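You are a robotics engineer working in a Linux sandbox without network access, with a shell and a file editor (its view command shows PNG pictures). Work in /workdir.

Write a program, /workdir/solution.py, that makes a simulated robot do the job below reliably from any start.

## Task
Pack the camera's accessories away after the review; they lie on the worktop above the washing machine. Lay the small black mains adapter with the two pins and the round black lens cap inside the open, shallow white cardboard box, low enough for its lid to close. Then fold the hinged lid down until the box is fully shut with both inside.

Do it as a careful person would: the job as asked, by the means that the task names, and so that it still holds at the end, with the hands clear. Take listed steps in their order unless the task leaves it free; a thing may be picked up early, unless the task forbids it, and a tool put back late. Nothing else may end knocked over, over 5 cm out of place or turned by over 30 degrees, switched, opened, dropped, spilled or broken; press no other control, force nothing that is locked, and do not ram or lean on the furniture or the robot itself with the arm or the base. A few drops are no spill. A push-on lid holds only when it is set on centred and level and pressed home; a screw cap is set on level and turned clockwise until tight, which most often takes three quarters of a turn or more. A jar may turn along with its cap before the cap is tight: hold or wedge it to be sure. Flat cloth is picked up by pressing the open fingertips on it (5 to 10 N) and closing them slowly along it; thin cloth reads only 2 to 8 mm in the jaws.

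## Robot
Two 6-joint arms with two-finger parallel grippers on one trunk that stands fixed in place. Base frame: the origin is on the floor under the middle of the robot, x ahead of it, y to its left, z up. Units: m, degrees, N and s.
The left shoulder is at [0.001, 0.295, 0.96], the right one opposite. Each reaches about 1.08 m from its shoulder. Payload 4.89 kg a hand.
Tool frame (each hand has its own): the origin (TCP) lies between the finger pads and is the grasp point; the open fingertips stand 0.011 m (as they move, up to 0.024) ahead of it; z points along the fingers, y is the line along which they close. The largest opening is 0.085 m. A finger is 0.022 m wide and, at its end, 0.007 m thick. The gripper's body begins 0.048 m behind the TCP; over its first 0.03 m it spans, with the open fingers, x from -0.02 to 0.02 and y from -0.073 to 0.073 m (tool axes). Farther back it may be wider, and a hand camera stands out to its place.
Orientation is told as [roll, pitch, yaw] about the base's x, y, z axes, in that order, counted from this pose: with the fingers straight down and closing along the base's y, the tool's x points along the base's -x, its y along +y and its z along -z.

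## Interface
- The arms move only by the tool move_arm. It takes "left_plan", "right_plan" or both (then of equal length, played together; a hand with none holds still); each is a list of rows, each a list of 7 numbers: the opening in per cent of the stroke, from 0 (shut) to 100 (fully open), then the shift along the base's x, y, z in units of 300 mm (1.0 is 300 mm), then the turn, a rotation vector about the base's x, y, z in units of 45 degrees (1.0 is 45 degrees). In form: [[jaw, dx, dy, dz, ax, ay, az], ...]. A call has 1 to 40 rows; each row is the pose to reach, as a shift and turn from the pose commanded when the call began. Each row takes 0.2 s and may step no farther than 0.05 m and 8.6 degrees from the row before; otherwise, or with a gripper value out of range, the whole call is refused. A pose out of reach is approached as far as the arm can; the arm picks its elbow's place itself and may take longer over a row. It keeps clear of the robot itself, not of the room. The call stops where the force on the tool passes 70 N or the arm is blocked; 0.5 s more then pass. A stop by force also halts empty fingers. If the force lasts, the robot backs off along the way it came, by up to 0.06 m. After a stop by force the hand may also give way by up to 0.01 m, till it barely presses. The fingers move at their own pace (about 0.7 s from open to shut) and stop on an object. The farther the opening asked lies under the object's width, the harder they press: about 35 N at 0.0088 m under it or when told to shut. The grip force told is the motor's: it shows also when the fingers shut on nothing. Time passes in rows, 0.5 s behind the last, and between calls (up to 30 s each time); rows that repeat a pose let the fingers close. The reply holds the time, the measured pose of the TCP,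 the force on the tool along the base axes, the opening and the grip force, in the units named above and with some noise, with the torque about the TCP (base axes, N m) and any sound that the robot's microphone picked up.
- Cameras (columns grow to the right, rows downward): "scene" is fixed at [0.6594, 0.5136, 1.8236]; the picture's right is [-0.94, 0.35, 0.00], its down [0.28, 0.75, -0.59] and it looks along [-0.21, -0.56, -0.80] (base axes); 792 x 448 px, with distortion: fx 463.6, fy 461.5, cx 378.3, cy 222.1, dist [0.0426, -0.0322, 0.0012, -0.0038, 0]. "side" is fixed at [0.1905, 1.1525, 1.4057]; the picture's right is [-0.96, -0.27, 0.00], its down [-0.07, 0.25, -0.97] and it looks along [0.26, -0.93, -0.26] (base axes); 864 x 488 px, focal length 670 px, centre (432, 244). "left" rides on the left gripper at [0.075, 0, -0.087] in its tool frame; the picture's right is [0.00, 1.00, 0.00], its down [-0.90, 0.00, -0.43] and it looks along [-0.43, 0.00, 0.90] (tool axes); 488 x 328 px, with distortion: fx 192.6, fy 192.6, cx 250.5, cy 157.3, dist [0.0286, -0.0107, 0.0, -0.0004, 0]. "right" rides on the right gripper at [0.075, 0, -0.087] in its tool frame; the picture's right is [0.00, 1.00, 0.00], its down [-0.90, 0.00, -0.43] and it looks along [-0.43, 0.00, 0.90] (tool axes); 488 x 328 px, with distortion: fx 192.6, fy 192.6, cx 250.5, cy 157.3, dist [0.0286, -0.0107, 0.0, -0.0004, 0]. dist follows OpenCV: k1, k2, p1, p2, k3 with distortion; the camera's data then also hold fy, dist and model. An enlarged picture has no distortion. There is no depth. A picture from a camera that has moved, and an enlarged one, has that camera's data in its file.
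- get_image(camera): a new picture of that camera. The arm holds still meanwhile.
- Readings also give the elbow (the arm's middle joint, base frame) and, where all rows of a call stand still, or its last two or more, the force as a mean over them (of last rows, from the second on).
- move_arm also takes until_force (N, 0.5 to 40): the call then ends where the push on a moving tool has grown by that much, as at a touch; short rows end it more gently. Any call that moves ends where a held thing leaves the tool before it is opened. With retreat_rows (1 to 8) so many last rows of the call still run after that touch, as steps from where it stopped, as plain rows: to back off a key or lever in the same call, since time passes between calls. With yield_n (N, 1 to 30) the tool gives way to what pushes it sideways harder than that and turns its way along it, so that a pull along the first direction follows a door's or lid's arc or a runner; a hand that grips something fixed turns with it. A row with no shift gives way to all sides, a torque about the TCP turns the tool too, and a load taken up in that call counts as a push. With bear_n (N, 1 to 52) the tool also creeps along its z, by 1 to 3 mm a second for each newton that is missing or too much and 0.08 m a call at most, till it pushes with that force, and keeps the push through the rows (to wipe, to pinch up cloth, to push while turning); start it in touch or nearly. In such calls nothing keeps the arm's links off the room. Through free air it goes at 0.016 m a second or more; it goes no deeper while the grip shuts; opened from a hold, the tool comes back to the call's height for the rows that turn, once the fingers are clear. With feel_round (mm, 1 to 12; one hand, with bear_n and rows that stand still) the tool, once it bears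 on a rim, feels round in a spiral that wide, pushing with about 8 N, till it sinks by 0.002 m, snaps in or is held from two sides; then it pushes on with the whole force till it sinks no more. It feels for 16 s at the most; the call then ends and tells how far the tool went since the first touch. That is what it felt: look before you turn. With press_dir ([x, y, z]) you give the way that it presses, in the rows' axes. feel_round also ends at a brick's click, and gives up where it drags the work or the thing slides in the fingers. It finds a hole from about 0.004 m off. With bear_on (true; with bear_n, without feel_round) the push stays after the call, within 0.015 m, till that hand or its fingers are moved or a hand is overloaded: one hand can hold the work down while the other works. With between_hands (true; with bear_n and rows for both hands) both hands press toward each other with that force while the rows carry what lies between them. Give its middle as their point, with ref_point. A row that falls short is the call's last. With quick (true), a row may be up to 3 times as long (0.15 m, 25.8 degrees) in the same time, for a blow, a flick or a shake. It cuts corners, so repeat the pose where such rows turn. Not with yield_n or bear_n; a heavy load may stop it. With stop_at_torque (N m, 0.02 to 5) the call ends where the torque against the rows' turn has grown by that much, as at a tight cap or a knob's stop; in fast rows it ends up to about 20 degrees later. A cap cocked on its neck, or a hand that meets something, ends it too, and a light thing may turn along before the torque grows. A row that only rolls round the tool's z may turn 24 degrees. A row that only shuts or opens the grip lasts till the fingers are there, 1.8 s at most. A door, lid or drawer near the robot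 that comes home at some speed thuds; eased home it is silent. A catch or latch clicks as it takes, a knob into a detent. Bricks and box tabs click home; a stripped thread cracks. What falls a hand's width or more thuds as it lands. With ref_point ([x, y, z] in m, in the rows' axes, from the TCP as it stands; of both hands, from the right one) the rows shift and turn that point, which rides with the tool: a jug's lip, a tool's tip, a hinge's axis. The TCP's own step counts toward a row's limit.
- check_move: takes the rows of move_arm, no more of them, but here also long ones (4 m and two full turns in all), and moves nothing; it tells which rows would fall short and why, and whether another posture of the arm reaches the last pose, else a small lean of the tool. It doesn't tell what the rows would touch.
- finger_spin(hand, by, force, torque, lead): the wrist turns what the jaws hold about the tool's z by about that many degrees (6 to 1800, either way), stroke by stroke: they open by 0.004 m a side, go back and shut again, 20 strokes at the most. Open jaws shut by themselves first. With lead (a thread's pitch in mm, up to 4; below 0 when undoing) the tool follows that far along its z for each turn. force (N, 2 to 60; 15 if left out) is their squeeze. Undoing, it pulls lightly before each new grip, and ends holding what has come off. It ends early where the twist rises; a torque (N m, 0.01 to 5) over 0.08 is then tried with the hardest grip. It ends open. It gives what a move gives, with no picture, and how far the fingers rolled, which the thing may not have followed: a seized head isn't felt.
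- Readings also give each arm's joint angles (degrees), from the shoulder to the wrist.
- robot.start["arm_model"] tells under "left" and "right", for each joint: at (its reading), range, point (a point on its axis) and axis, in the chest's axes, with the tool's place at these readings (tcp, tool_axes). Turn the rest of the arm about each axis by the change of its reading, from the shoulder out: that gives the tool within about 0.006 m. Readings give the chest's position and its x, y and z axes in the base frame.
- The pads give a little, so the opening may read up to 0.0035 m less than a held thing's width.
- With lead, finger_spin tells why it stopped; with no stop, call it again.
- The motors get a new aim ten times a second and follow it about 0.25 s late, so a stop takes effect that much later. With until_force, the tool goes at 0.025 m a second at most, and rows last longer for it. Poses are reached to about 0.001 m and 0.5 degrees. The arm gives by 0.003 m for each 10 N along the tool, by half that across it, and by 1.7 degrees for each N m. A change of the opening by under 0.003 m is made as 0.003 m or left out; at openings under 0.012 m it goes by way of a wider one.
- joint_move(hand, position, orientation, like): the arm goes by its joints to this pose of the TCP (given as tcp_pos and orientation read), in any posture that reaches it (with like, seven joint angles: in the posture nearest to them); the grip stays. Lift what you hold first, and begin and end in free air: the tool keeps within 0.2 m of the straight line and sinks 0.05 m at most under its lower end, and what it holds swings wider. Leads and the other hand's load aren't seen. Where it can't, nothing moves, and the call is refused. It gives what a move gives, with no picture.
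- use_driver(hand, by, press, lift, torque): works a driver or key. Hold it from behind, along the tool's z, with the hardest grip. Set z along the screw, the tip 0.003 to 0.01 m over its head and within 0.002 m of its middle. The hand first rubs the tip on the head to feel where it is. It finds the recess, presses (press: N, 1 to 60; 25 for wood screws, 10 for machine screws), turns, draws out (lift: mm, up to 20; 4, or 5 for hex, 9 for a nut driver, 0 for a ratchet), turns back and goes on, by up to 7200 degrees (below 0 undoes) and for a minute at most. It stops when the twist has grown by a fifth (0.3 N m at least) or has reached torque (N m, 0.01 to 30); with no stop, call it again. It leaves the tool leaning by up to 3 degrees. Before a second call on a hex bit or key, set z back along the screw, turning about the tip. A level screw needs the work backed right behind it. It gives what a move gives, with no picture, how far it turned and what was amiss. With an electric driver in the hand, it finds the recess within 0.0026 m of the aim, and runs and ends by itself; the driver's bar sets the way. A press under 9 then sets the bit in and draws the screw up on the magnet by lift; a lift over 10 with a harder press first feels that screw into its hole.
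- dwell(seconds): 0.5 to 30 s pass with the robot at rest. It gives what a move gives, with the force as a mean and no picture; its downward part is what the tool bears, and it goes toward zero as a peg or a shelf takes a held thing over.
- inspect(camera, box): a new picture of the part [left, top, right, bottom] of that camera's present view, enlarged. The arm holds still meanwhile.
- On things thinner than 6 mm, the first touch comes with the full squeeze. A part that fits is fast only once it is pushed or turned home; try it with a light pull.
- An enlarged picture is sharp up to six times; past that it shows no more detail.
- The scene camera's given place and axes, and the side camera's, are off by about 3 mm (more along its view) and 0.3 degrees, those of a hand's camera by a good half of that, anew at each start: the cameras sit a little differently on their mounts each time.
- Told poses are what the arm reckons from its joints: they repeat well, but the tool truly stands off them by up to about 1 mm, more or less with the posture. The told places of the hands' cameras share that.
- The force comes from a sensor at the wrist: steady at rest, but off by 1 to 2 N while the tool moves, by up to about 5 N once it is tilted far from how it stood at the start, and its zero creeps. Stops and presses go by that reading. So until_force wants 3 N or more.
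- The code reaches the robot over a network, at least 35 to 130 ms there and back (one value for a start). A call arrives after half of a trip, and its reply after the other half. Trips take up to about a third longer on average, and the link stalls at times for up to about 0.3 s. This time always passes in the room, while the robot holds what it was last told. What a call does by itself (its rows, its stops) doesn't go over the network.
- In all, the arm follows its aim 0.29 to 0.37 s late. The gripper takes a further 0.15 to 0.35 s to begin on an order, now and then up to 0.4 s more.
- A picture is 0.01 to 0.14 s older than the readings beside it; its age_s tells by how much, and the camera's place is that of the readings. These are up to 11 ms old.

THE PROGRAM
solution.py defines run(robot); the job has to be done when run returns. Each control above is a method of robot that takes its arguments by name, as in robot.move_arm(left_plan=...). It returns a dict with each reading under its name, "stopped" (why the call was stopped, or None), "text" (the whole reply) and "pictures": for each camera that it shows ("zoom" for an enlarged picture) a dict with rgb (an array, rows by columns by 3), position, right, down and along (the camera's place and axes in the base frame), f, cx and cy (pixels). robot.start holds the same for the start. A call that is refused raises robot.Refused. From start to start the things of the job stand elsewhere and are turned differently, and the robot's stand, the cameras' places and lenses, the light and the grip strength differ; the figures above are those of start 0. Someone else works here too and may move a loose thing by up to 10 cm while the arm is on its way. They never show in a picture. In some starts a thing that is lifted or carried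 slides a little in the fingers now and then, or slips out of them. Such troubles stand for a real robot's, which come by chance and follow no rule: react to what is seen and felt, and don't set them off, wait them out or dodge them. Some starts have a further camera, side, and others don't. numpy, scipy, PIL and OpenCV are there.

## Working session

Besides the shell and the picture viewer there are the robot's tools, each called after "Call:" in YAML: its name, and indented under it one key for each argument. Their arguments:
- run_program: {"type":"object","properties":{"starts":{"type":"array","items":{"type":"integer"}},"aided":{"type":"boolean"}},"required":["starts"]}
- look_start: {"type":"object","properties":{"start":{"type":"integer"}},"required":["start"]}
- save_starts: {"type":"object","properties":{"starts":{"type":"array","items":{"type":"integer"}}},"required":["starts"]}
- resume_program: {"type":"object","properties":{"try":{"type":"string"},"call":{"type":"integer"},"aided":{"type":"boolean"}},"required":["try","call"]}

Start 0 reads:
t: 0.0
left_tcp_pos: [0.3667, 0.1253, 1.3023]
left_orientation: [-0.1, 0.0, 0.0]
left_contact_force: [0.0, 0.0, 0.0]
left_torque: [0.0, 0.0, 0.0]
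left_opening: 0.0851
left_grasp_force: 0.0
left_joint angles: [25.4, -7.3, 0.0, 72.8, 65.6, 89.9, 25.5]
left_elbow: [0.0091, 0.4371, 1.3822]
right_tcp_pos: [0.3931, -0.2652, 1.3059]
right_orientation: [0.0, -0.1, 0.0]
right_contact_force: [0.0, 0.0, 0.0]
right_torque: [0.0, 0.0, 0.0]
right_opening: 0.0851
right_grasp_force: 0.1
right_joint angles: [3.5, -14.8, 0.0, 77.9, 63.3, 90.0, 3.4]
right_elbow: [-0.049, -0.4199, 1.3709]
chest position: [-0.0002, 0.0001, 0.9599]
chest axes: [[1.0, 0.0, 0.0], [0.0, 1.0, 0.0], [0.0, 0.0, 1.0]]
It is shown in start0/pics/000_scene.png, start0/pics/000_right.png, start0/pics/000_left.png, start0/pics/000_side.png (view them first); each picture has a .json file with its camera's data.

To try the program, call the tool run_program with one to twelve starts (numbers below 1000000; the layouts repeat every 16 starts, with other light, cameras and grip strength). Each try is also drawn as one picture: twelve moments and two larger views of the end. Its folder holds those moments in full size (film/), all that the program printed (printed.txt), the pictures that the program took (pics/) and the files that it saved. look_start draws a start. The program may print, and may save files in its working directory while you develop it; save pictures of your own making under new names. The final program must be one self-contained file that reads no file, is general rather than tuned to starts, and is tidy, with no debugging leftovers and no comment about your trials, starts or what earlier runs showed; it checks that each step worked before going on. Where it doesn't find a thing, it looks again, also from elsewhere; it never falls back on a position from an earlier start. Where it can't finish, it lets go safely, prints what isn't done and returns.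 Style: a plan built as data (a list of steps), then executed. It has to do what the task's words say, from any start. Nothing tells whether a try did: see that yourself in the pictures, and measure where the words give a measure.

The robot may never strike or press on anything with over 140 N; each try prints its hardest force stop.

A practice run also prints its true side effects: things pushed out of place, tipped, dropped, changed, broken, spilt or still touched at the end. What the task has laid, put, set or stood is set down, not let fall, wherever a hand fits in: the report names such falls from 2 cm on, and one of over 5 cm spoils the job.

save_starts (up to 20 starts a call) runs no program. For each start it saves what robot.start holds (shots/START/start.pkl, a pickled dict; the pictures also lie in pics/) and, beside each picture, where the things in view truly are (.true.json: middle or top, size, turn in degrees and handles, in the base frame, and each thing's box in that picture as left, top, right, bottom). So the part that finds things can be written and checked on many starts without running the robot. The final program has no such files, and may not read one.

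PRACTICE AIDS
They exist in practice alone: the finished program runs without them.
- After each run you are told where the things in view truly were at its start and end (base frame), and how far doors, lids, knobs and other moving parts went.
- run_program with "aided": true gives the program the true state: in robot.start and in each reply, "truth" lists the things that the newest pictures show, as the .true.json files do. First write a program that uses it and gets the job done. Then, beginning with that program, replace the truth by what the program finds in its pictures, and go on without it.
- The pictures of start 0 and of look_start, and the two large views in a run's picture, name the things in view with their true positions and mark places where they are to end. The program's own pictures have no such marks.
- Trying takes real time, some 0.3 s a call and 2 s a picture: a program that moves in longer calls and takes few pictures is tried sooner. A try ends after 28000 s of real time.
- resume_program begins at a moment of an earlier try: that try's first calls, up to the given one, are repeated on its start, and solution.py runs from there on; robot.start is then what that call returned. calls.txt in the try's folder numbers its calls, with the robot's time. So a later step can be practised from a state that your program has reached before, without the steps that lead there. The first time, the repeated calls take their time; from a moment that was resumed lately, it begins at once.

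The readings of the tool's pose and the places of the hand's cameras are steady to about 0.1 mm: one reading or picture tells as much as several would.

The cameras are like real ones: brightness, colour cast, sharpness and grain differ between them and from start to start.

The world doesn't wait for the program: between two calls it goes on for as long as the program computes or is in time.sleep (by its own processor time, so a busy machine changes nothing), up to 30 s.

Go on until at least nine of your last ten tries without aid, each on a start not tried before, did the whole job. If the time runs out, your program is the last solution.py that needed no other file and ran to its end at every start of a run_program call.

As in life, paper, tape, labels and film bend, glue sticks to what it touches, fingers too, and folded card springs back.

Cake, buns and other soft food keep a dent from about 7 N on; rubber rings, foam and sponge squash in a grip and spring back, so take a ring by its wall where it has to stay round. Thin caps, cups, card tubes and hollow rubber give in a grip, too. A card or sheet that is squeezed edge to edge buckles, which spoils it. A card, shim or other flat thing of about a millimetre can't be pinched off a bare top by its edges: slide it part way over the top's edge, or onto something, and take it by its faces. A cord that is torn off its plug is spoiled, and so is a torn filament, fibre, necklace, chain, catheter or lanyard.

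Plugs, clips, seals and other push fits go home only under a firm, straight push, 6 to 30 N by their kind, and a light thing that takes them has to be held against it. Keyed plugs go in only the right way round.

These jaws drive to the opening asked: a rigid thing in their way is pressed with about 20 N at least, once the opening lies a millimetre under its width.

```bash
cd /workdir; ls -laR . | head -50; cat start0/pics/*.json; nproc; python3 -V; pip list 2>/dev/null
```

```text
.:
total 16
drwxr-xr-x  4 agent agent 4096 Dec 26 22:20 .
drwxr-xr-x 22 root  root  4096 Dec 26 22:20 ..
drwxr-xr-x  2 agent agent 4096 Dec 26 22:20 pics
drwxr-xr-x  3 agent agent 4096 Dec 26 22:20 start0

./pics:
total 8
drwxr-xr-x 2 agent agent 4096 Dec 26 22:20 .
drwxr-xr-x 4 agent agent 4096 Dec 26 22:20 ..

./start0:
total 12
drwxr-xr-x 3 agent agent 4096 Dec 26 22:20 .
drwxr-xr-x 4 agent agent 4096 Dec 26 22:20 ..
drwxr-xr-x 2 agent agent 4096 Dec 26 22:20 pics

./start0/pics:
total 1376
drwxr-xr-x 2 agent agent   4096 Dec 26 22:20 .
drwxr-xr-x 3 agent agent   4096 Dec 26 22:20 ..
-rw-r--r-- 1 agent agent    271 Jan  1  1970 000_left.json
-rw-r--r-- 1 agent agent 169875 Jan  1  1970 000_left.png
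-rw-r--r-- 1 agent agent    267 Jan  1  1970 000_right.json
-rw-r--r-- 1 agent agent 191286 Jan  1  1970 000_right.png
-rw-r--r-- 1 agent agent    276 Jan  1  1970 000_scene.json
-rw-r--r-- 1 agent agent 442908 Jan  1  1970 000_scene.png
-rw-r--r-- 1 agent agent    199 Jan  1  1970 000_side.json
-rw-r--r-- 1 agent agent 572436 Jan  1  1970 000_side.png
{"position": [0.2913, 0.1261, 1.3899], "right": [-0.0015, 1.0, -0.0035], "down": [0.9019, 0.0028, 0.432], "along": [0.432, -0.0026, -0.9019], "f": 192.6, "cx": 250.5, "cy": 157.3, "fy": 192.6, "dist": [0.0286, -0.0107, 0.0, -0.0004, 0], "model": "radial", "age_s": 0.109}{"position": [0.3182, -0.2663, 1.3924], "right": [-0.0019, 1.0, -0.0008], "down": [0.9017, 0.002, 0.4325], "along": [0.4325, 0.0, -0.9017], "f": 192.6, "cx": 250.5, "cy": 157.3, "fy": 192.6, "dist": [0.0286, -0.0107, 0.0, -0.0004, 0], "model": "radial", "age_s": 0.1}{"position": [0.6594, 0.5136, 1.8236], "right": [-0.9383, 0.3457, 0.0], "down": [0.278, 0.7545, -0.5945], "along": [-0.2055, -0.5578, -0.8041], "f": 463.6, "cx": 378.3, "cy": 222.1, "fy": 461.5, "dist": [0.0426, -0.0322, 0.0012, -0.0038, 0], "model": "radial", "age_s": 0.115}{"position": [0.1905, 1.1525, 1.4057], "right": [-0.9637, -0.2671, 0.0], "down": [-0.0694, 0.2504, -0.9657], "along": [0.2579, -0.9306, -0.2598], "f": 670.4, "cx": 432.0, "cy": 244.0, "age_s": 0.119}2
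Python 3.13.15
```

View /workdir/start0/pics/000_scene.png

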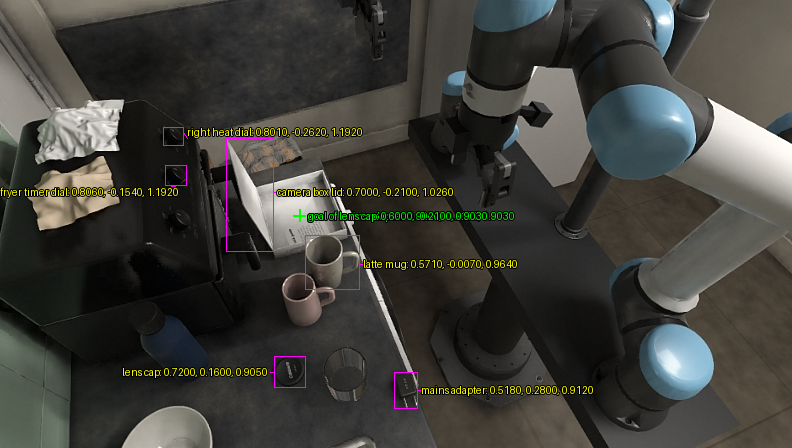

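View /workdir/start0/pics/000_right.png

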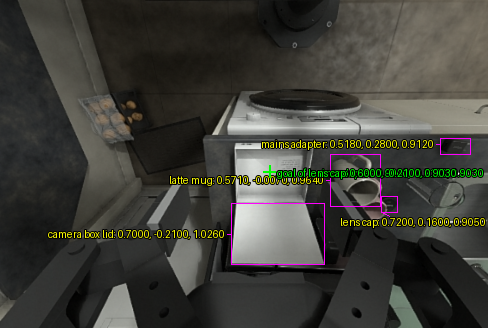

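View /workdir/start0/pics/000_left.png

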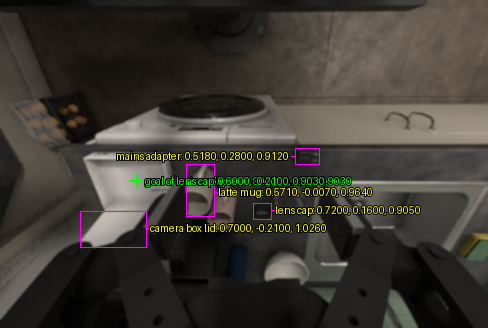

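View /workdir/start0/pics/000_side.png

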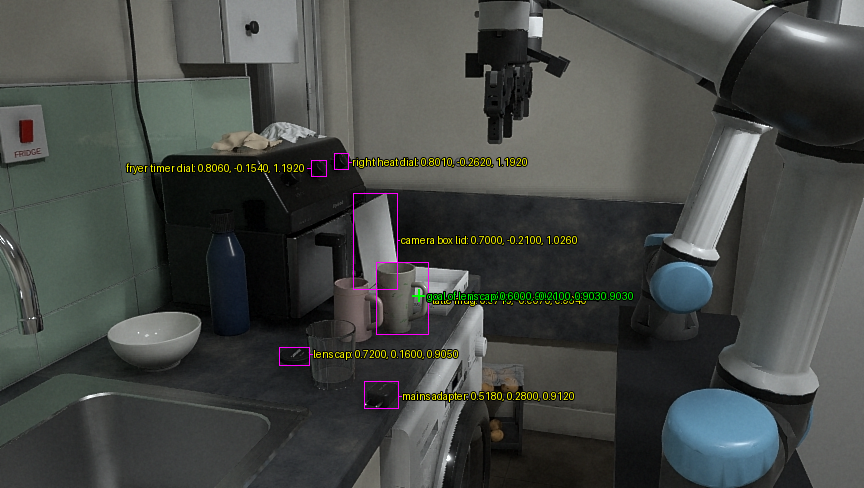

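Call:
save_starts:
  starts: [0,1,2,3,4,5,6,7,8,9,10,11,12,13,14,15]

```text
shots/0: start.pkl, pics/000_scene.true.json, pics/000_right.true.json, pics/000_left.true.json, pics/000_side.true.json
shots/1: start.pkl, pics/000_scene.true.json, pics/000_right.true.json, pics/000_left.true.json, pics/000_side.true.json
shots/2: start.pkl, pics/000_scene.true.json, pics/000_right.true.json, pics/000_left.true.json, pics/000_side.true.json
shots/3: start.pkl, pics/000_scene.true.json, pics/000_right.true.json, pics/000_left.true.json, pics/000_side.true.json
shots/4: start.pkl, pics/000_scene.true.json, pics/000_right.true.json, pics/000_left.true.json, pics/000_side.true.json
shots/5: start.pkl, pics/000_scene.true.json, pics/000_right.true.json, pics/000_left.true.json, pics/000_side.true.json
shots/6: start.pkl, pics/000_scene.true.json, pics/000_right.true.json, pics/000_left.true.json, pics/000_side.true.json
shots/7: start.pkl, pics/000_scene.true.json, pics/000_right.true.json, pics/000_left.true.json, pics/000_side.true.json
shots/8: start.pkl, pics/000_scene.true.json, pics/000_right.true.json, pics/000_left.true.json, pics/000_side.true.json
shots/9: start.pkl, pics/000_scene.true.json, pics/000_right.true.json, pics/000_left.true.json, pics/000_side.true.json
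shots/10: start.pkl, pics/000_scene.true.json, pics/000_right.true.json, pics/000_left.true.json, pics/000_side.true.json
shots/11: start.pkl, pics/000_scene.true.json, pics/000_right.true.json, pics/000_left.true.json, pics/000_side.true.json
shots/12: start.pkl, pics/000_scene.true.json, pics/000_right.true.json, pics/000_left.true.json, pics/000_side.true.json
shots/13: start.pkl, pics/000_scene.true.json, pics/000_right.true.json, pics/000_left.true.json, pics/000_side.true.json
shots/14: start.pkl, pics/000_scene.true.json, pics/000_right.true.json, pics/000_left.true.json, pics/000_side.true.json
shots/15: start.pkl, pics/000_scene.true.json, pics/000_right.true.json, pics/000_left.true.json, pics/000_side.true.json
```

```bash
cd /workdir; ls shots/*/pics | head -40; cat shots/0/pics/000_scene.true.json; echo; python3 -c "
import pickle
d=pickle.load(open('shots/0/start.pkl','rb'))
for k,v in d.items():
    if k=='pictures':
        for c,p in v.items(): print(c,{a:(b if a!='rgb' else b.shape) for a,b in p.items()})
    else: print(k,repr(v))
"
```

```text
shots/0/pics:
000_left.json
000_left.png
000_left.true.json
000_right.json
000_right.png
000_right.true.json
000_scene.json
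000_scene.png
000_scene.true.json
000_side.json
000_side.png
000_side.true.json

shots/1/pics:
000_left.json
000_left.png
000_left.true.json
000_right.json
000_right.png
000_right.true.json
000_scene.json
000_scene.png
000_scene.true.json
000_side.json
000_side.png
000_side.true.json

shots/10/pics:
000_left.json
000_left.png
000_left.true.json
000_right.json
000_right.png
000_right.true.json
000_scene.json
000_scene.png
000_scene.true.json
000_side.json
000_side.png
{"time_s": 0.0, "things": [{"name": "mains adapter", "centre": [0.518, 0.28, 0.912], "size": [0.062, 0.036, 0.024], "yaw": 84.0, "tilt": 0, "foot_top_z": [0.9, 0.924], "box": [394, 372, 417, 408]}, {"name": "camera box inside", "top": [0.6, -0.21, 0.903], "size": [0.188, 0.16], "yaw": -90.0}, {"name": "lens cap", "centre": [0.72, 0.16, 0.905], "size": [0.059, 0.059, 0.009], "yaw": -90.0, "tilt": 0, "foot_top_z": [0.9, 0.909], "box": [274, 356, 305, 387]}, {"name": "camera box lid", "centre": [0.7, -0.21, 1.026], "handles": [[0.712, -0.21, 1.112]], "moves": "turns", "axis": [0.0, 1.0, 0.0], "pivot": [0.688, -0.21, 0.939], "now": 98.0, "shut_open": [0.0, 150.0], "box": [226, 138, 273, 251]}, {"name": "right heat dial", "centre": [0.801, -0.262, 1.192], "handles": [[0.799, -0.262, 1.193]], "moves": "turns", "axis": [0.86, -0.05, -0.5], "pivot": [0.807, -0.262, 1.188], "now": 0.0, "shut_open": [0.0, 300.0], "box": [163, 127, 183, 145]}, {"name": "latte mug", "centre": [0.571, -0.007, 0.964], "size": [0.112, 0.075, 0.127], "yaw": 166.0, "tilt": 0, "foot_top_z": [0.9, 1.027], "handles": [[0.525, 0.005, 0.974]], "box": [305, 235, 359, 289]}, {"name": "fryer timer dial", "centre": [0.806, -0.154, 1.192], "handles": [[0.804, -0.154, 1.193]], "moves": "turns", "axis": [0.86, -0.05, -0.5], "pivot": [0.813, -0.154, 1.188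], "now": 0.0, "shut_open": [0.0, 300.0], "box": [165, 165, 186, 185]}]}
stopped None
text 't: 0.0\nleft_tcp_pos: [0.3667, 0.1253, 1.3023]\nleft_orientation: [-0.1, 0.0, 0.0]\nleft_contact_force: [0.0, 0.0, 0.0]\nleft_torque: [0.0, 0.0, 0.0]\nleft_opening: 0.0851\nleft_grasp_force: 0.0\nleft_joint angles: [25.4, -7.3, 0.0, 72.8, 65.6, 89.9, 25.5]\nleft_elbow: [0.0091, 0.4371, 1.3822]\nright_tcp_pos: [0.3931, -0.2652, 1.3059]\nright_orientation: [0.0, -0.1, 0.0]\nright_contact_force: [0.0, 0.0, 0.0]\nright_torque: [0.0, 0.0, 0.0]\nright_opening: 0.0851\nright_grasp_force: 0.1\nright_joint angles: [3.5, -14.8, 0.0, 77.9, 63.3, 90.0, 3.4]\nright_elbow: [-0.049, -0.4199, 1.3709]\nchest position: [-0.0002, 0.0001, 0.9599]\nchest axes: [[1.0, 0.0, 0.0], [0.0, 1.0, 0.0], [0.0, 0.0, 1.0]]'
t 0.0
left_tcp_pos [0.3667, 0.1253, 1.3023]
left_orientation [-0.1, 0.0, 0.0]
left_contact_force [0.0, 0.0, 0.0]
left_torque [0.0, 0.0, 0.0]
left_opening 0.0851
left_grasp_force 0.0
left_joint angles [25.4, -7.3, 0.0, 72.8, 65.6, 89.9, 25.5]
left_elbow [0.0091, 0.4371, 1.3822]
right_tcp_pos [0.3931, -0.2652, 1.3059]
right_orientation [0.0, -0.1, 0.0]
right_contact_force [0.0, 0.0, 0.0]
right_torque [0.0, 0.0, 0.0]
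right_opening 0.0851
right_grasp_force 0.1
right_joint angles [3.5, -14.8, 0.0, 77.9, 63.3, 90.0, 3.4]
right_elbow [-0.049, -0.4199, 1.3709]
chest position [-0.0002, 0.0001, 0.9599]
chest axes [[1.0, 0.0, 0.0], [0.0, 1.0, 0.0], [0.0, 0.0, 1.0]]
scene {'position': array([0.6594, 0.5136, 1.8236]), 'right': array([-0.9383,  0.3457,  0.    ]), 'down': array([ 0.278 ,  0.7545, -0.5945]), 'along': array([-0.2055, -0.5578, -0.8041]), 'f': 463.6, 'cx': 378.3, 'cy': 222.1, 'fy': 461.5, 'dist': array([ 0.0426, -0.0322,  0.0012, -0.0038,  0.    ]), 'model': 'radial', 'age_s': 0.115, 'rgb': (448, 792, 3)}
right {'position': array([ 0.3182, -0.2663,  1.3924]), 'right': array([-1.9e-03,  1.0e+00, -8.0e-04]), 'down': array([0.9017, 0.002 , 0.4325]), 'along': array([ 0.4325,  0.    , -0.9017]), 'f': 192.6, 'cx': 250.5, 'cy': 157.3, 'fy': 192.6, 'dist': array([ 0.0286, -0.0107,  0.    , -0.0004,  0.    ]), 'model': 'radial', 'age_s': 0.1, 'rgb': (328, 488, 3)}
left {'position': array([0.2913, 0.1261, 1.3899]), 'right': array([-0.0015,  1.    , -0.0035]), 'down': array([0.9019, 0.0028, 0.432 ]), 'along': array([ 0.432 , -0.0026, -0.9019]), 'f': 192.6, 'cx': 250.5, 'cy': 157.3, 'fy': 192.6, 'dist': array([ 0.0286, -0.0107,  0.    , -0.0004,  0.    ]), 'model': 'radial', 'age_s': 0.109, 'rgb': (328, 488, 3)}
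side {'position': array([0.1905, 1.1525, 1.4057]), 'right': array([-0.9637, -0.2671,  0.    ]), 'down': array([-0.0694,  0.2504, -0.9657]), 'along': array([ 0.2579, -0.9306, -0.2598]), 'f': 670.4, 'cx': 432.0, 'cy': 244.0, 'age_s': 0.119, 'rgb': (488, 864, 3)}
arm_model {'left': {'at': [25.42, -7.26, 0.0, 72.77, 65.61, 89.91, 25.46], 'range': [[-170.0, 170.0], [-95.0, 112.0], [0.0, 0.0], [2.0, 164.0], [-66.0, 273.0], [-170.0, 170.0], [-175.0, 175.0]], 'point': [[0.06, 0.42, 0.0], [0.0008, 0.2954, 0.0], [0.0008, 0.2954, 0.0], [0.0085, 0.4367, 0.4216], [0.3307, 0.2836, 0.5841], [0.2762, 0.1689, 0.5841], [0.3666, 0.1257, 0.4843]], 'axis': [[0.0, 0.0, -1.0], [0.4293, 0.9032, 0.0], [0.0, 0.0, 0.0], [0.4293, 0.9032, 0.0], [-0.4293, -0.9032, 0.0], [0.9032, -0.4293, 0.0017], [-0.0008, 0.0022, 1.0]], 'slides': [False, False, False, False, False, False, False], 'tcp': [0.3667, 0.1254, 0.3422], 'tool_axes': [[-1.0, -0.0008, -0.0008], [-0.0008, 1.0, -0.0022], [0.0008, -0.0022, -1.0]]}, 'right': {'at': [3.49, -14.76, 0.0, 77.94, 63.27, 90.0, 3.45], 'range': [[-170.0, 170.0], [-95.0, 112.0], [0.0, 0.0], [2.0, 164.0], [-66.0, 273.0], [-170.0, 170.0], [-175.0, 175.0]], 'point': [[0.06, -0.42, 0.0], [0.0516, -0.2823, 0.0], [0.0516, -0.2823, 0.0], [-0.0485, -0.4196, 0.411], [0.3006, -0.3983, 0.5879], [0.2929, -0.2715, 0.5879], [0.3929, -0.2654, 0.488]], 'axis': [[0.0, 0.0, 1.0], [-0.0609, 0.9981, 0.0], [0.0, 0.0, 0.0], [-0.0609, 0.9981, 0.0], [0.0609, -0.9981, 0.0], [-0.9981, -0.0609, -0.0017], [0.0017, 0.0001, -1.0]], 'slides': [False, False, False, False, False, False, False], 'tcp': [0.3931, -0.2654, 0.346], 'tool_axes': [[-1.0, -0.0008, -0.0017], [-0.0008, 1.0, 0.0001], [0.0017, 0.0001, -1.0]]}}
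```

```bash
cd /workdir; python3 -c "
import json,pickle,os
for s in range(16):
    d=pickle.load(open(f'shots/{s}/start.pkl','rb'))
    print('==',s,list(d['pictures']),d['left_tcp_pos'],d['right_tcp_pos'],d['left_orientation'],d['right_orientation'],d['chest position'], d['pictures']['scene']['position'], d['pictures']['left']['f'],d['pictures']['right']['f'])
    seen={}
    for c in d['pictures']:
        for t in json.load(open(f'shots/{s}/pics/000_{c}.true.json'))['things']:
            seen[t['name']]=t
    for n,t in sorted(seen.items()):
        if 'dial' in n: continue
        print('   ',{k:v for k,v in t.items() if k not in('box','moves')})
"
cat > montage.py <<'E'
import sys,cv2,numpy as np
def montage(files,out,cols=4,scale=1.0):
    ims=[cv2.imread(f) for f in files]
    h=max(i.shape[0] for i in ims);w=max(i.shape[1] for i in ims)
    rows=(len(ims)+cols-1)//cols
    M=np.zeros((rows*h,cols*w,3),np.uint8)
    for k,i in enumerate(ims):
        M[k//cols*h:k//cols*h+i.shape[0],k%cols*w:k%cols*w+i.shape[1]]=i
    if scale!=1: M=cv2.resize(M,None,fx=scale,fy=scale,interpolation=cv2.INTER_AREA if scale<1 else cv2.INTER_CUBIC)
    cv2.imwrite(out,M)
if __name__=='__main__':
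    montage(sys.argv[4:],sys.argv[1],int(sys.argv[2]),float(sys.argv[3]))
E
python3 montage.py m1.png 2 1 shots/{0,1,2,3,4,5}/pics/000_scene.png
python3 montage.py m2.png 2 1 shots/{6,7,8,9,10,11}/pics/000_scene.png
python3 montage.py m3.png 2 1 shots/{12,13,14,15}/pics/000_scene.png
```

```text
== 0 ['scene', 'right', 'left', 'side'] [0.3667, 0.1253, 1.3023] [0.3931, -0.2652, 1.3059] [-0.1, 0.0, 0.0] [0.0, -0.1, 0.0] [-0.0002, 0.0001, 0.9599] [0.6594 0.5136 1.8236] 192.6 192.6
    {'name': 'camera box inside', 'top': [0.6, -0.21, 0.903], 'size': [0.188, 0.16], 'yaw': -90.0}
    {'name': 'camera box lid', 'centre': [0.7, -0.21, 1.026], 'handles': [[0.712, -0.21, 1.112]], 'axis': [0.0, 1.0, 0.0], 'pivot': [0.688, -0.21, 0.939], 'now': 98.0, 'shut_open': [0.0, 150.0]}
    {'name': 'latte mug', 'centre': [0.571, -0.007, 0.964], 'size': [0.112, 0.075, 0.127], 'yaw': 166.0, 'tilt': 0, 'foot_top_z': [0.9, 1.027], 'handles': [[0.525, 0.005, 0.974]]}
    {'name': 'lens cap', 'centre': [0.72, 0.16, 0.905], 'size': [0.059, 0.059, 0.009], 'yaw': -90.0, 'tilt': 0, 'foot_top_z': [0.9, 0.909]}
    {'name': 'mains adapter', 'centre': [0.518, 0.28, 0.912], 'size': [0.062, 0.036, 0.024], 'yaw': 84.0, 'tilt': 0, 'foot_top_z': [0.9, 0.924]}
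== 1 ['scene', 'right', 'left', 'side'] [0.488, 0.2763, 1.2479] [0.3606, -0.1422, 1.3118] [0.0, 0.0, 0.0] [0.2, 0.1, 0.0] [-0.0, 0.0003, 0.9599] [1.0536 0.1928 1.8371] 192.6 192.6
    {'name': 'camera box inside', 'top': [0.65, -0.11, 0.903], 'size': [0.188, 0.16], 'yaw': -90.0}
    {'name': 'camera box lid', 'centre': [0.75, -0.11, 1.026], 'handles': [[0.762, -0.11, 1.112]], 'axis': [0.0, 1.0, 0.0], 'pivot': [0.738, -0.11, 0.939], 'now': 98.0, 'shut_open': [0.0, 150.0]}
    {'name': 'latte mug', 'centre': [0.621, 0.093, 0.964], 'size': [0.112, 0.075, 0.127], 'yaw': 166.0, 'tilt': 0, 'foot_top_z': [0.9, 1.027], 'handles': [[0.575, 0.105, 0.974]]}
    {'name': 'lens cap', 'centre': [0.77, 0.26, 0.905], 'size': [0.059, 0.059, 0.009], 'yaw': -90.0, 'tilt': 0, 'foot_top_z': [0.9, 0.909]}
    {'name': 'mains adapter', 'centre': [0.76, 0.367, 0.912], 'size': [0.062, 0.036, 0.024], 'yaw': -38.0, 'tilt': 0, 'foot_top_z': [0.9, 0.924]}
    {'name': 'tea mug', 'centre': [0.691, 0.148, 0.954], 'size': [0.106, 0.072, 0.108], 'yaw': 167.0, 'tilt': 0, 'foot_top_z': [0.9, 1.008], 'handles': [[0.647, 0.158, 0.963]]}
    {'name': 'tumbler', 'centre': [0.67, 0.325, 0.946], 'size': [0.08, 0.078, 0.092], 'yaw': -90.0, 'tilt': 0, 'foot_top_z': [0.9, 0.992]}
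== 2 ['scene', 'right', 'left', 'side'] [0.4563, 0.1299, 1.2223] [0.4711, -0.3041, 1.254] [0.0, 0.0, 0.0] [0.0, 0.0, 0.0] [-0.0, -0.0001, 0.9598] [0.9705 0.4738 1.6283] 192.6 192.6
    {'name': 'camera box', 'centre': [0.6, -0.16, 0.918], 'size': [0.204, 0.176, 0.037], 'yaw': -90.0, 'tilt': 0, 'foot_top_z': [0.9, 0.937]}
    {'name': 'camera box inside', 'top': [0.6, -0.16, 0.903], 'size': [0.188, 0.16], 'yaw': -90.0}
    {'name': 'camera box lid', 'centre': [0.7, -0.16, 1.026], 'handles': [[0.712, -0.16, 1.112]], 'axis': [0.0, 1.0, 0.0], 'pivot': [0.688, -0.16, 0.939], 'now': 98.0, 'shut_open': [0.0, 150.0]}
    {'name': 'guide leaflet', 'centre': [0.6, -0.105, 0.904], 'corners': [[0.652, -0.137, 0.904], [0.648, -0.067, 0.904], [0.548, -0.073, 0.904], [0.552, -0.143, 0.904]], 'top_z': 0.904, 'own_corners': [[0.548, -0.073, 0.904], [0.552, -0.143, 0.904], [0.652, -0.137, 0.904], [0.648, -0.067, 0.904]], 'lies_open': 1.0}
    {'name': 'latte mug', 'centre': [0.571, 0.043, 0.964], 'size': [0.112, 0.075, 0.127], 'yaw': 166.0, 'tilt': 0, 'foot_top_z': [0.9, 1.027], 'handles': [[0.525, 0.055, 0.974]]}
    {'name': 'lens cap', 'centre': [0.72, 0.21, 0.905], 'size': [0.059, 0.059, 0.009], 'yaw': -90.0, 'tilt': 0, 'foot_top_z': [0.9, 0.909]}
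    {'name': 'mains adapter', 'centre': [0.523, 0.208, 0.912], 'size': [0.062, 0.036, 0.024], 'yaw': -67.0, 'tilt': 0, 'foot_top_z': [0.9, 0.924]}
    {'name': 'right fryer drawer', 'centre': [0.818, -0.221, 0.996], 'handles': [[0.718, -0.212, 1.01]], 'axis': [-1.0, 0.05, 0.0], 'now': 0.0, 'shut_open': [0.0, 0.2]}
    {'name': 'soap drawer', 'centre': [0.542, 0.204, 0.791], 'handles': [[0.481, 0.19, 0.777]], 'axis': [-1.0, 0.0, 0.0], 'now': 0.0, 'shut_open': [0.0, 0.19]}
    {'name': 'tea mug', 'centre': [0.641, 0.098, 0.954], 'size': [0.106, 0.072, 0.108], 'yaw': 167.0, 'tilt': 0, 'foot_top_z': [0.9, 1.008], 'handles': [[0.597, 0.108, 0.963]]}
    {'name': 'tumbler', 'centre': [0.62, 0.275, 0.946], 'size': [0.08, 0.078, 0.092], 'yaw': -90.0, 'tilt': 0, 'foot_top_z': [0.9, 0.992]}
== 3 ['scene', 'right', 'left', 'side'] [0.3665, 0.1283, 1.2985] [0.4211, -0.2182, 1.2671] [0.0, 0.0, 0.0] [0.0, 0.0, 0.0] [-0.0, -0.0001, 0.9602] [0.8676 0.4931 1.7415] 192.6 192.6
    {'name': 'camera box inside', 'top': [0.7, -0.16, 0.903], 'size': [0.188, 0.16], 'yaw': -90.0}
    {'name': 'camera box lid', 'centre': [0.8, -0.161, 1.026], 'handles': [[0.812, -0.161, 1.112]], 'axis': [0.0, 1.0, 0.0], 'pivot': [0.788, -0.161, 0.939], 'now': 98.0, 'shut_open': [0.0, 150.0]}
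    {'name': 'lens cap', 'centre': [0.82, 0.21, 0.905], 'size': [0.059, 0.059, 0.009], 'yaw': -90.0, 'tilt': 0, 'foot_top_z': [0.9, 0.909]}
    {'name': 'mains adapter', 'centre': [0.633, 0.147, 0.912], 'size': [0.062, 0.036, 0.024], 'yaw': 1.0, 'tilt': 0, 'foot_top_z': [0.9, 0.924]}
== 4 ['scene', 'right', 'left', 'side'] [0.3719, 0.1091, 1.3107] [0.4689, -0.307, 1.2539] [0.0, 0.0, 0.0] [-0.1, 0.0, 0.1] [0.0, -0.0, 0.9601] [0.698  0.5069 1.7333] 192.6 192.6
    {'name': 'camera box', 'centre': [0.6, -0.21, 0.918], 'size': [0.204, 0.176, 0.037], 'yaw': -90.0, 'tilt': 0, 'foot_top_z': [0.9, 0.937]}
    {'name': 'camera box inside', 'top': [0.6, -0.21, 0.903], 'size': [0.188, 0.16], 'yaw': -90.0}
    {'name': 'camera box lid', 'centre': [0.7, -0.21, 1.026], 'handles': [[0.712, -0.21, 1.112]], 'axis': [0.0, 1.0, 0.0], 'pivot': [0.688, -0.21, 0.939], 'now': 98.0, 'shut_open': [0.0, 150.0]}
    {'name': 'guide leaflet', 'centre': [0.6, -0.155, 0.904], 'corners': [[0.652, -0.187, 0.904], [0.648, -0.117, 0.904], [0.548, -0.123, 0.904], [0.552, -0.193, 0.904]], 'top_z': 0.904, 'own_corners': [[0.548, -0.123, 0.904], [0.552, -0.193, 0.904], [0.652, -0.187, 0.904], [0.648, -0.117, 0.904]], 'lies_open': 1.0}
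    {'name': 'latte mug', 'centre': [0.571, -0.007, 0.964], 'size': [0.112, 0.075, 0.127], 'yaw': 166.0, 'tilt': 0, 'foot_top_z': [0.9, 1.027], 'handles': [[0.525, 0.005, 0.974]]}
    {'name': 'lens cap', 'centre': [0.72, 0.16, 0.905], 'size': [0.059, 0.059, 0.009], 'yaw': -90.0, 'tilt': 0, 'foot_top_z': [0.9, 0.909]}
    {'name': 'mains adapter', 'centre': [0.524, 0.186, 0.912], 'size': [0.062, 0.036, 0.024], 'yaw': 88.0, 'tilt': 0, 'foot_top_z': [0.9, 0.924]}
    {'name': 'right fryer drawer', 'centre': [0.818, -0.271, 0.996], 'handles': [[0.718, -0.262, 1.01]], 'axis': [-1.0, 0.05, 0.0], 'now': 0.0, 'shut_open': [0.0, 0.2]}
== 5 ['scene', 'right', 'left', 'side'] [0.4607, 0.1125, 1.2219] [0.423, -0.2135, 1.267] [-0.1, 0.0, -0.1] [0.1, 0.0, 0.0] [-0.0001, -0.0001, 0.9599] [0.6963 0.3809 1.8117] 192.6 192.6
    {'name': 'camera box', 'centre': [0.6, -0.21, 0.918], 'size': [0.204, 0.176, 0.037], 'yaw': -90.0, 'tilt': 0, 'foot_top_z': [0.9, 0.937]}
    {'name': 'camera box inside', 'top': [0.6, -0.21, 0.903], 'size': [0.188, 0.16], 'yaw': -90.0}
    {'name': 'camera box lid', 'centre': [0.7, -0.211, 1.026], 'handles': [[0.712, -0.211, 1.112]], 'axis': [0.0, 1.0, 0.0], 'pivot': [0.688, -0.21, 0.939], 'now': 98.0, 'shut_open': [0.0, 150.0]}
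    {'name': 'guide leaflet', 'centre': [0.6, -0.155, 0.904], 'corners': [[0.652, -0.187, 0.904], [0.648, -0.118, 0.904], [0.548, -0.123, 0.904], [0.552, -0.193, 0.904]], 'top_z': 0.904, 'own_corners': [[0.548, -0.123, 0.904], [0.552, -0.193, 0.904], [0.652, -0.187, 0.904], [0.648, -0.118, 0.904]], 'lies_open': 1.0}
    {'name': 'latte mug', 'centre': [0.571, -0.007, 0.964], 'size': [0.112, 0.075, 0.127], 'yaw': 166.0, 'tilt': 0, 'foot_top_z': [0.9, 1.027], 'handles': [[0.525, 0.005, 0.974]]}
    {'name': 'lens cap', 'centre': [0.72, 0.16, 0.905], 'size': [0.059, 0.059, 0.009], 'yaw': -90.0, 'tilt': 0, 'foot_top_z': [0.9, 0.909]}
    {'name': 'mains adapter', 'centre': [0.579, 0.138, 0.912], 'size': [0.062, 0.036, 0.024], 'yaw': 172.0, 'tilt': 0, 'foot_top_z': [0.9, 0.924]}
    {'name': 'soap drawer', 'centre': [0.543, 0.154, 0.791], 'handles': [[0.481, 0.139, 0.777]], 'axis': [-1.0, 0.0, 0.0], 'now': 0.0, 'shut_open': [0.0, 0.19]}
    {'name': 'tea mug', 'centre': [0.641, 0.048, 0.954], 'size': [0.106, 0.072, 0.108], 'yaw': 167.0, 'tilt': 0, 'foot_top_z': [0.9, 1.008], 'handles': [[0.597, 0.058, 0.963]]}
    {'name': 'tumbler', 'centre': [0.62, 0.225, 0.946], 'size': [0.08, 0.078, 0.092], 'yaw': -90.0, 'tilt': 0, 'foot_top_z': [0.9, 0.992]}
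== 6 ['scene', 'right', 'left', 'side'] [0.3667, 0.1258, 1.3139] [0.4503, -0.1503, 1.2229] [0.0, 0.0, -0.1] [0.0, -0.2, 0.0] [-0.0, -0.0, 0.96] [0.9476 0.4656 1.7872] 192.6 192.6
    {'name': 'camera box', 'centre': [0.65, -0.11, 0.918], 'size': [0.204, 0.176, 0.037], 'yaw': -90.0, 'tilt': 0, 'foot_top_z': [0.9, 0.937]}
    {'name': 'camera box inside', 'top': [0.65, -0.11, 0.903], 'size': [0.188, 0.16], 'yaw': -90.0}
    {'name': 'camera box lid', 'centre': [0.75, -0.111, 1.026], 'handles': [[0.762, -0.111, 1.112]], 'axis': [0.0, 1.0, 0.0], 'pivot': [0.738, -0.111, 0.939], 'now': 98.0, 'shut_open': [0.0, 150.0]}
    {'name': 'guide leaflet', 'centre': [0.65, -0.055, 0.904], 'corners': [[0.702, -0.087, 0.904], [0.698, -0.018, 0.904], [0.598, -0.023, 0.904], [0.602, -0.093, 0.904]], 'top_z': 0.904, 'own_corners': [[0.598, -0.023, 0.904], [0.602, -0.093, 0.904], [0.702, -0.087, 0.904], [0.698, -0.018, 0.904]], 'lies_open': 1.0}
    {'name': 'latte mug', 'centre': [0.621, 0.093, 0.964], 'size': [0.112, 0.075, 0.127], 'yaw': 166.0, 'tilt': 0, 'foot_top_z': [0.9, 1.027], 'handles': [[0.575, 0.105, 0.974]]}
    {'name': 'lens cap', 'centre': [0.77, 0.26, 0.905], 'size': [0.059, 0.059, 0.009], 'yaw': -90.0, 'tilt': 0, 'foot_top_z': [0.9, 0.909]}
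    {'name': 'mains adapter', 'centre': [0.781, 0.335, 0.912], 'size': [0.062, 0.036, 0.024], 'yaw': -174.0, 'tilt': 0, 'foot_top_z': [0.9, 0.924]}
== 7 ['scene', 'right', 'left', 'side'] [0.3731, 0.1078, 1.2668] [0.3854, -0.2755, 1.2905] [0.1, 0.1, 0.0] [0.0, -0.2, 0.0] [-0.0, 0.0, 0.9599] [0.5175 0.6083 1.6268] 192.6 192.6
    {'name': 'camera box inside', 'top': [0.65, -0.21, 0.903], 'size': [0.188, 0.16], 'yaw': -90.0}
    {'name': 'camera box lid', 'centre': [0.75, -0.211, 1.026], 'handles': [[0.762, -0.211, 1.112]], 'axis': [0.0, 1.0, 0.0], 'pivot': [0.738, -0.211, 0.939], 'now': 98.0, 'shut_open': [0.0, 150.0]}
    {'name': 'latte mug', 'centre': [0.621, -0.007, 0.964], 'size': [0.112, 0.075, 0.127], 'yaw': 166.0, 'tilt': 0, 'foot_top_z': [0.9, 1.027], 'handles': [[0.575, 0.005, 0.974]]}
    {'name': 'lens cap', 'centre': [0.77, 0.16, 0.905], 'size': [0.059, 0.059, 0.009], 'yaw': -90.0, 'tilt': 0, 'foot_top_z': [0.9, 0.909]}
    {'name': 'mains adapter', 'centre': [0.569, 0.117, 0.912], 'size': [0.062, 0.036, 0.024], 'yaw': -103.0, 'tilt': 0, 'foot_top_z': [0.9, 0.924]}
== 8 ['scene', 'right', 'left', 'side'] [0.3554, 0.1554, 1.2811] [0.4441, -0.1647, 1.222] [0.0, 0.0, 0.0] [0.1, 0.0, -0.1] [-0.0001, 0.0, 0.96] [0.8654 0.6661 1.5473] 192.6 192.6
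    {'name': 'camera box', 'centre': [0.6, -0.11, 0.918], 'size': [0.204, 0.176, 0.037], 'yaw': -90.0, 'tilt': 0, 'foot_top_z': [0.9, 0.937]}
    {'name': 'camera box inside', 'top': [0.6, -0.11, 0.903], 'size': [0.188, 0.16], 'yaw': -90.0}
    {'name': 'camera box lid', 'centre': [0.7, -0.111, 1.026], 'handles': [[0.712, -0.111, 1.112]], 'axis': [0.0, 1.0, 0.0], 'pivot': [0.688, -0.11, 0.939], 'now': 98.0, 'shut_open': [0.0, 150.0]}
    {'name': 'guide leaflet', 'centre': [0.6, -0.055, 0.904], 'corners': [[0.652, -0.087, 0.904], [0.648, -0.018, 0.904], [0.548, -0.023, 0.904], [0.552, -0.093, 0.904]], 'top_z': 0.904, 'own_corners': [[0.548, -0.023, 0.904], [0.552, -0.093, 0.904], [0.652, -0.087, 0.904], [0.648, -0.018, 0.904]], 'lies_open': 1.0}
    {'name': 'latte mug', 'centre': [0.571, 0.093, 0.964], 'size': [0.112, 0.075, 0.127], 'yaw': 166.0, 'tilt': 0, 'foot_top_z': [0.9, 1.027], 'handles': [[0.525, 0.105, 0.974]]}
    {'name': 'lens cap', 'centre': [0.72, 0.26, 0.905], 'size': [0.059, 0.059, 0.009], 'yaw': -90.0, 'tilt': 0, 'foot_top_z': [0.9, 0.909]}
    {'name': 'mains adapter', 'centre': [0.536, 0.249, 0.912], 'size': [0.062, 0.036, 0.024], 'yaw': -56.0, 'tilt': 0, 'foot_top_z': [0.9, 0.924]}
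    {'name': 'right fryer drawer', 'centre': [0.818, -0.171, 0.996], 'handles': [[0.718, -0.162, 1.01]], 'axis': [-1.0, 0.05, 0.0], 'now': 0.0, 'shut_open': [0.0, 0.2]}
    {'name': 'tea mug', 'centre': [0.641, 0.148, 0.954], 'size': [0.106, 0.072, 0.108], 'yaw': 167.0, 'tilt': 0, 'foot_top_z': [0.9, 1.008], 'handles': [[0.597, 0.158, 0.963]]}
== 9 ['scene', 'right', 'left', 'side'] [0.5116, 0.2283, 1.2218] [0.3585, -0.148, 1.32] [0.0, 0.0, 0.0] [0.1, 0.1, 0.0] [0.0001, -0.0, 0.96] [ 0.7184 -0.462   1.7945] 192.6 192.6
    {'name': 'bottle cap', 'centre': [0.9, 0.128, 1.122], 'size': [0.044, 0.044, 0.034], 'yaw': -70.0, 'tilt': 0, 'foot_top_z': [1.105, 1.139]}
    {'name': 'camera box inside', 'top': [0.6, -0.16, 0.903], 'size': [0.188, 0.16], 'yaw': -90.0}
    {'name': 'camera box lid', 'centre': [0.7, -0.16, 1.026], 'handles': [[0.712, -0.16, 1.112]], 'axis': [0.0, 1.0, 0.0], 'pivot': [0.688, -0.16, 0.939], 'now': 98.0, 'shut_open': [0.0, 150.0]}
    {'name': 'latte mug', 'centre': [0.571, 0.043, 0.964], 'size': [0.112, 0.075, 0.127], 'yaw': 166.0, 'tilt': 0, 'foot_top_z': [0.9, 1.027], 'handles': [[0.525, 0.055, 0.974]]}
    {'name': 'lens cap', 'centre': [0.72, 0.21, 0.905], 'size': [0.059, 0.059, 0.009], 'yaw': -90.0, 'tilt': 0, 'foot_top_z': [0.9, 0.909]}
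    {'name': 'mains adapter', 'centre': [0.56, 0.18, 0.912], 'size': [0.062, 0.036, 0.024], 'yaw': -90.0, 'tilt': 0, 'foot_top_z': [0.9, 0.924]}
    {'name': 'soap drawer', 'centre': [0.542, 0.204, 0.791], 'handles': [[0.481, 0.19, 0.777]], 'axis': [-1.0, 0.0, 0.0], 'now': 0.0, 'shut_open': [0.0, 0.19]}
    {'name': 'tea mug', 'centre': [0.641, 0.098, 0.954], 'size': [0.106, 0.072, 0.108], 'yaw': 167.0, 'tilt': 0, 'foot_top_z': [0.9, 1.008], 'handles': [[0.597, 0.108, 0.963]]}
    {'name': 'tumbler', 'centre': [0.62, 0.275, 0.946], 'size': [0.08, 0.078, 0.092], 'yaw': -90.0, 'tilt': 0, 'foot_top_z': [0.9, 0.992]}
== 10 ['scene', 'right', 'left', 'side'] [0.3708, 0.1156, 1.251] [0.4221, -0.2163, 1.2732] [0.0, 0.0, 0.0] [0.0, 0.0, -0.1] [0.0002, -0.0, 0.9599] [0.5842 0.5154 1.8289] 192.6 192.6
    {'name': 'camera box', 'centre': [0.65, -0.21, 0.918], 'size': [0.204, 0.176, 0.037], 'yaw': -90.0, 'tilt': 0, 'foot_top_z': [0.9, 0.937]}
    {'name': 'camera box inside', 'top': [0.65, -0.21, 0.903], 'size': [0.188, 0.16], 'yaw': -90.0}
    {'name': 'camera box lid', 'centre': [0.75, -0.211, 1.026], 'handles': [[0.762, -0.211, 1.112]], 'axis': [0.0, 1.0, 0.0], 'pivot': [0.738, -0.211, 0.939], 'now': 98.0, 'shut_open': [0.0, 150.0]}
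    {'name': 'guide leaflet', 'centre': [0.65, -0.155, 0.904], 'corners': [[0.702, -0.187, 0.904], [0.698, -0.118, 0.904], [0.598, -0.123, 0.904], [0.602, -0.193, 0.904]], 'top_z': 0.904, 'own_corners': [[0.598, -0.123, 0.904], [0.602, -0.193, 0.904], [0.702, -0.187, 0.904], [0.698, -0.118, 0.904]], 'lies_open': 1.0}
    {'name': 'latte mug', 'centre': [0.621, -0.007, 0.964], 'size': [0.112, 0.075, 0.127], 'yaw': 166.0, 'tilt': 0, 'foot_top_z': [0.9, 1.027], 'handles': [[0.575, 0.005, 0.974]]}
    {'name': 'lens cap', 'centre': [0.77, 0.16, 0.905], 'size': [0.059, 0.059, 0.009], 'yaw': -90.0, 'tilt': 0, 'foot_top_z': [0.9, 0.909]}
    {'name': 'mains adapter', 'centre': [0.565, 0.27, 0.912], 'size': [0.062, 0.036, 0.024], 'yaw': -91.0, 'tilt': 0, 'foot_top_z': [0.9, 0.924]}
== 11 ['scene', 'right', 'left', 'side'] [0.3586, 0.1482, 1.2803] [0.3505, -0.1666, 1.3274] [0.0, 0.0, 0.0] [0.1, 0.0, -0.1] [-0.0001, -0.0001, 0.9599] [0.5968 0.6533 1.7393] 192.6 192.6
    {'name': 'camera box inside', 'top': [0.65, -0.16, 0.903], 'size': [0.188, 0.16], 'yaw': -90.0}
    {'name': 'camera box lid', 'centre': [0.75, -0.16, 1.026], 'handles': [[0.762, -0.16, 1.112]], 'axis': [0.0, 1.0, 0.0], 'pivot': [0.738, -0.16, 0.939], 'now': 98.0, 'shut_open': [0.0, 150.0]}
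    {'name': 'latte mug', 'centre': [0.621, 0.043, 0.964], 'size': [0.112, 0.075, 0.127], 'yaw': 166.0, 'tilt': 0, 'foot_top_z': [0.9, 1.027], 'handles': [[0.575, 0.055, 0.974]]}
    {'name': 'lens cap', 'centre': [0.77, 0.21, 0.905], 'size': [0.059, 0.059, 0.009], 'yaw': -90.0, 'tilt': 0, 'foot_top_z': [0.9, 0.909]}
    {'name': 'mains adapter', 'centre': [0.581, 0.309, 0.912], 'size': [0.062, 0.036, 0.024], 'yaw': 21.0, 'tilt': 0, 'foot_top_z': [0.9, 0.924]}
== 12 ['scene', 'right', 'left', 'side'] [0.4584, 0.1246, 1.2224] [0.4982, -0.257, 1.2222] [-0.1, -0.1, -0.1] [0.0, -0.1, -0.1] [0.0001, -0.0, 0.9599] [0.7581 0.6021 1.6592] 192.6 192.6
    {'name': 'camera box', 'centre': [0.65, -0.16, 0.918], 'size': [0.204, 0.176, 0.037], 'yaw': -90.0, 'tilt': 0, 'foot_top_z': [0.9, 0.937]}
    {'name': 'camera box inside', 'top': [0.65, -0.16, 0.903], 'size': [0.188, 0.16], 'yaw': -90.0}
    {'name': 'camera box lid', 'centre': [0.75, -0.161, 1.026], 'handles': [[0.762, -0.161, 1.112]], 'axis': [0.0, 1.0, 0.0], 'pivot': [0.738, -0.161, 0.939], 'now': 98.0, 'shut_open': [0.0, 150.0]}
    {'name': 'guide leaflet', 'centre': [0.65, -0.105, 0.904], 'corners': [[0.702, -0.137, 0.904], [0.698, -0.068, 0.904], [0.598, -0.073, 0.904], [0.602, -0.143, 0.904]], 'top_z': 0.904, 'own_corners': [[0.598, -0.073, 0.904], [0.602, -0.143, 0.904], [0.702, -0.137, 0.904], [0.698, -0.068, 0.904]], 'lies_open': 1.0}
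    {'name': 'latte mug', 'centre': [0.621, 0.043, 0.964], 'size': [0.112, 0.075, 0.127], 'yaw': 166.0, 'tilt': 0, 'foot_top_z': [0.9, 1.027], 'handles': [[0.575, 0.055, 0.974]]}
    {'name': 'lens cap', 'centre': [0.77, 0.21, 0.905], 'size': [0.059, 0.059, 0.009], 'yaw': -90.0, 'tilt': 0, 'foot_top_z': [0.9, 0.909]}
    {'name': 'mains adapter', 'centre': [0.581, 0.197, 0.912], 'size': [0.062, 0.036, 0.024], 'yaw': -109.0, 'tilt': 0, 'foot_top_z': [0.9, 0.924]}
    {'name': 'right fryer drawer', 'centre': [0.868, -0.221, 0.996], 'handles': [[0.768, -0.212, 1.01]], 'axis': [-1.0, 0.05, 0.0], 'now': 0.0, 'shut_open': [0.0, 0.2]}
    {'name': 'tea mug', 'centre': [0.691, 0.098, 0.954], 'size': [0.106, 0.072, 0.108], 'yaw': 167.0, 'tilt': 0, 'foot_top_z': [0.9, 1.008], 'handles': [[0.647, 0.108, 0.963]]}
    {'name': 'tumbler', 'centre': [0.67, 0.275, 0.946], 'size': [0.08, 0.078, 0.092], 'yaw': -90.0, 'tilt': 0, 'foot_top_z': [0.9, 0.992]}
== 13 ['scene', 'right', 'left', 'side'] [0.3607, 0.1422, 1.3085] [0.4398, -0.1765, 1.2466] [0.0, 0.0, 0.0] [0.0, 0.0, 0.0] [-0.0, 0.0001, 0.96] [0.7888 0.5772 1.77  ] 192.6 192.6
    {'name': 'camera box', 'centre': [0.65, -0.16, 0.918], 'size': [0.204, 0.176, 0.037], 'yaw': -90.0, 'tilt': 0, 'foot_top_z': [0.9, 0.937]}
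    {'name': 'camera box inside', 'top': [0.65, -0.16, 0.903], 'size': [0.188, 0.16], 'yaw': -90.0}
    {'name': 'camera box lid', 'centre': [0.75, -0.161, 1.026], 'handles': [[0.762, -0.161, 1.112]], 'axis': [0.0, 1.0, 0.0], 'pivot': [0.738, -0.161, 0.939], 'now': 98.0, 'shut_open': [0.0, 150.0]}
    {'name': 'guide leaflet', 'centre': [0.65, -0.105, 0.904], 'corners': [[0.702, -0.137, 0.904], [0.698, -0.068, 0.904], [0.598, -0.073, 0.904], [0.602, -0.143, 0.904]], 'top_z': 0.904, 'own_corners': [[0.598, -0.073, 0.904], [0.602, -0.143, 0.904], [0.702, -0.137, 0.904], [0.698, -0.068, 0.904]], 'lies_open': 1.0}
    {'name': 'latte mug', 'centre': [0.621, 0.043, 0.964], 'size': [0.112, 0.075, 0.127], 'yaw': 166.0, 'tilt': 0, 'foot_top_z': [0.9, 1.027], 'handles': [[0.575, 0.055, 0.974]]}
    {'name': 'lens cap', 'centre': [0.77, 0.21, 0.905], 'size': [0.059, 0.059, 0.009], 'yaw': -90.0, 'tilt': 0, 'foot_top_z': [0.9, 0.909]}
    {'name': 'mains adapter', 'centre': [0.779, 0.313, 0.912], 'size': [0.062, 0.036, 0.024], 'yaw': 157.0, 'tilt': 0, 'foot_top_z': [0.9, 0.924]}
== 14 ['scene', 'right', 'left', 'side'] [0.356, 0.1548, 1.3131] [0.3444, -0.1786, 1.3062] [0.0, 0.0, 0.0] [0.1, 0.0, 0.0] [0.0001, -0.0001, 0.9602] [0.5143 0.623  1.6716] 192.6 192.6
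    {'name': 'camera box inside', 'top': [0.65, -0.16, 0.903], 'size': [0.188, 0.16], 'yaw': -90.0}
    {'name': 'camera box lid', 'centre': [0.75, -0.16, 1.026], 'handles': [[0.762, -0.16, 1.112]], 'axis': [0.0, 1.0, 0.0], 'pivot': [0.738, -0.16, 0.939], 'now': 98.0, 'shut_open': [0.0, 150.0]}
    {'name': 'lens cap', 'centre': [0.77, 0.21, 0.905], 'size': [0.059, 0.059, 0.009], 'yaw': -90.0, 'tilt': 0, 'foot_top_z': [0.9, 0.909]}
    {'name': 'mains adapter', 'centre': [0.577, 0.152, 0.912], 'size': [0.062, 0.036, 0.024], 'yaw': 129.0, 'tilt': 0, 'foot_top_z': [0.9, 0.924]}
== 15 ['scene', 'right', 'left', 'side'] [0.4582, 0.123, 1.2223] [0.4103, -0.2377, 1.284] [0.0, -0.1, -0.1] [0.0, 0.0, 0.0] [0.0001, -0.0001, 0.9602] [0.821  0.497  1.7564] 192.6 192.6
    {'name': 'camera box inside', 'top': [0.7, -0.16, 0.903], 'size': [0.188, 0.16], 'yaw': -90.0}
    {'name': 'camera box lid', 'centre': [0.8, -0.161, 1.026], 'handles': [[0.812, -0.161, 1.112]], 'axis': [0.0, 1.0, 0.0], 'pivot': [0.788, -0.161, 0.939], 'now': 98.0, 'shut_open': [0.0, 150.0]}
    {'name': 'latte mug', 'centre': [0.671, 0.043, 0.964], 'size': [0.112, 0.075, 0.127], 'yaw': 166.0, 'tilt': 0, 'foot_top_z': [0.9, 1.027], 'handles': [[0.625, 0.055, 0.974]]}
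    {'name': 'lens cap', 'centre': [0.82, 0.21, 0.905], 'size': [0.059, 0.059, 0.009], 'yaw': -90.0, 'tilt': 0, 'foot_top_z': [0.9, 0.909]}
    {'name': 'mains adapter', 'centre': [0.649, 0.192, 0.912], 'size': [0.062, 0.036, 0.024], 'yaw': 6.0, 'tilt': 0, 'foot_top_z': [0.9, 0.924]}
    {'name': 'tea mug', 'centre': [0.741, 0.098, 0.954], 'size': [0.106, 0.072, 0.108], 'yaw': 167.0, 'tilt': 0, 'foot_top_z': [0.9, 1.008], 'handles': [[0.697, 0.108, 0.963]]}
    {'name': 'tumbler', 'centre': [0.72, 0.275, 0.946], 'size': [0.08, 0.078, 0.092], 'yaw': -90.0, 'tilt': 0, 'foot_top_z': [0.9, 0.992]}
```

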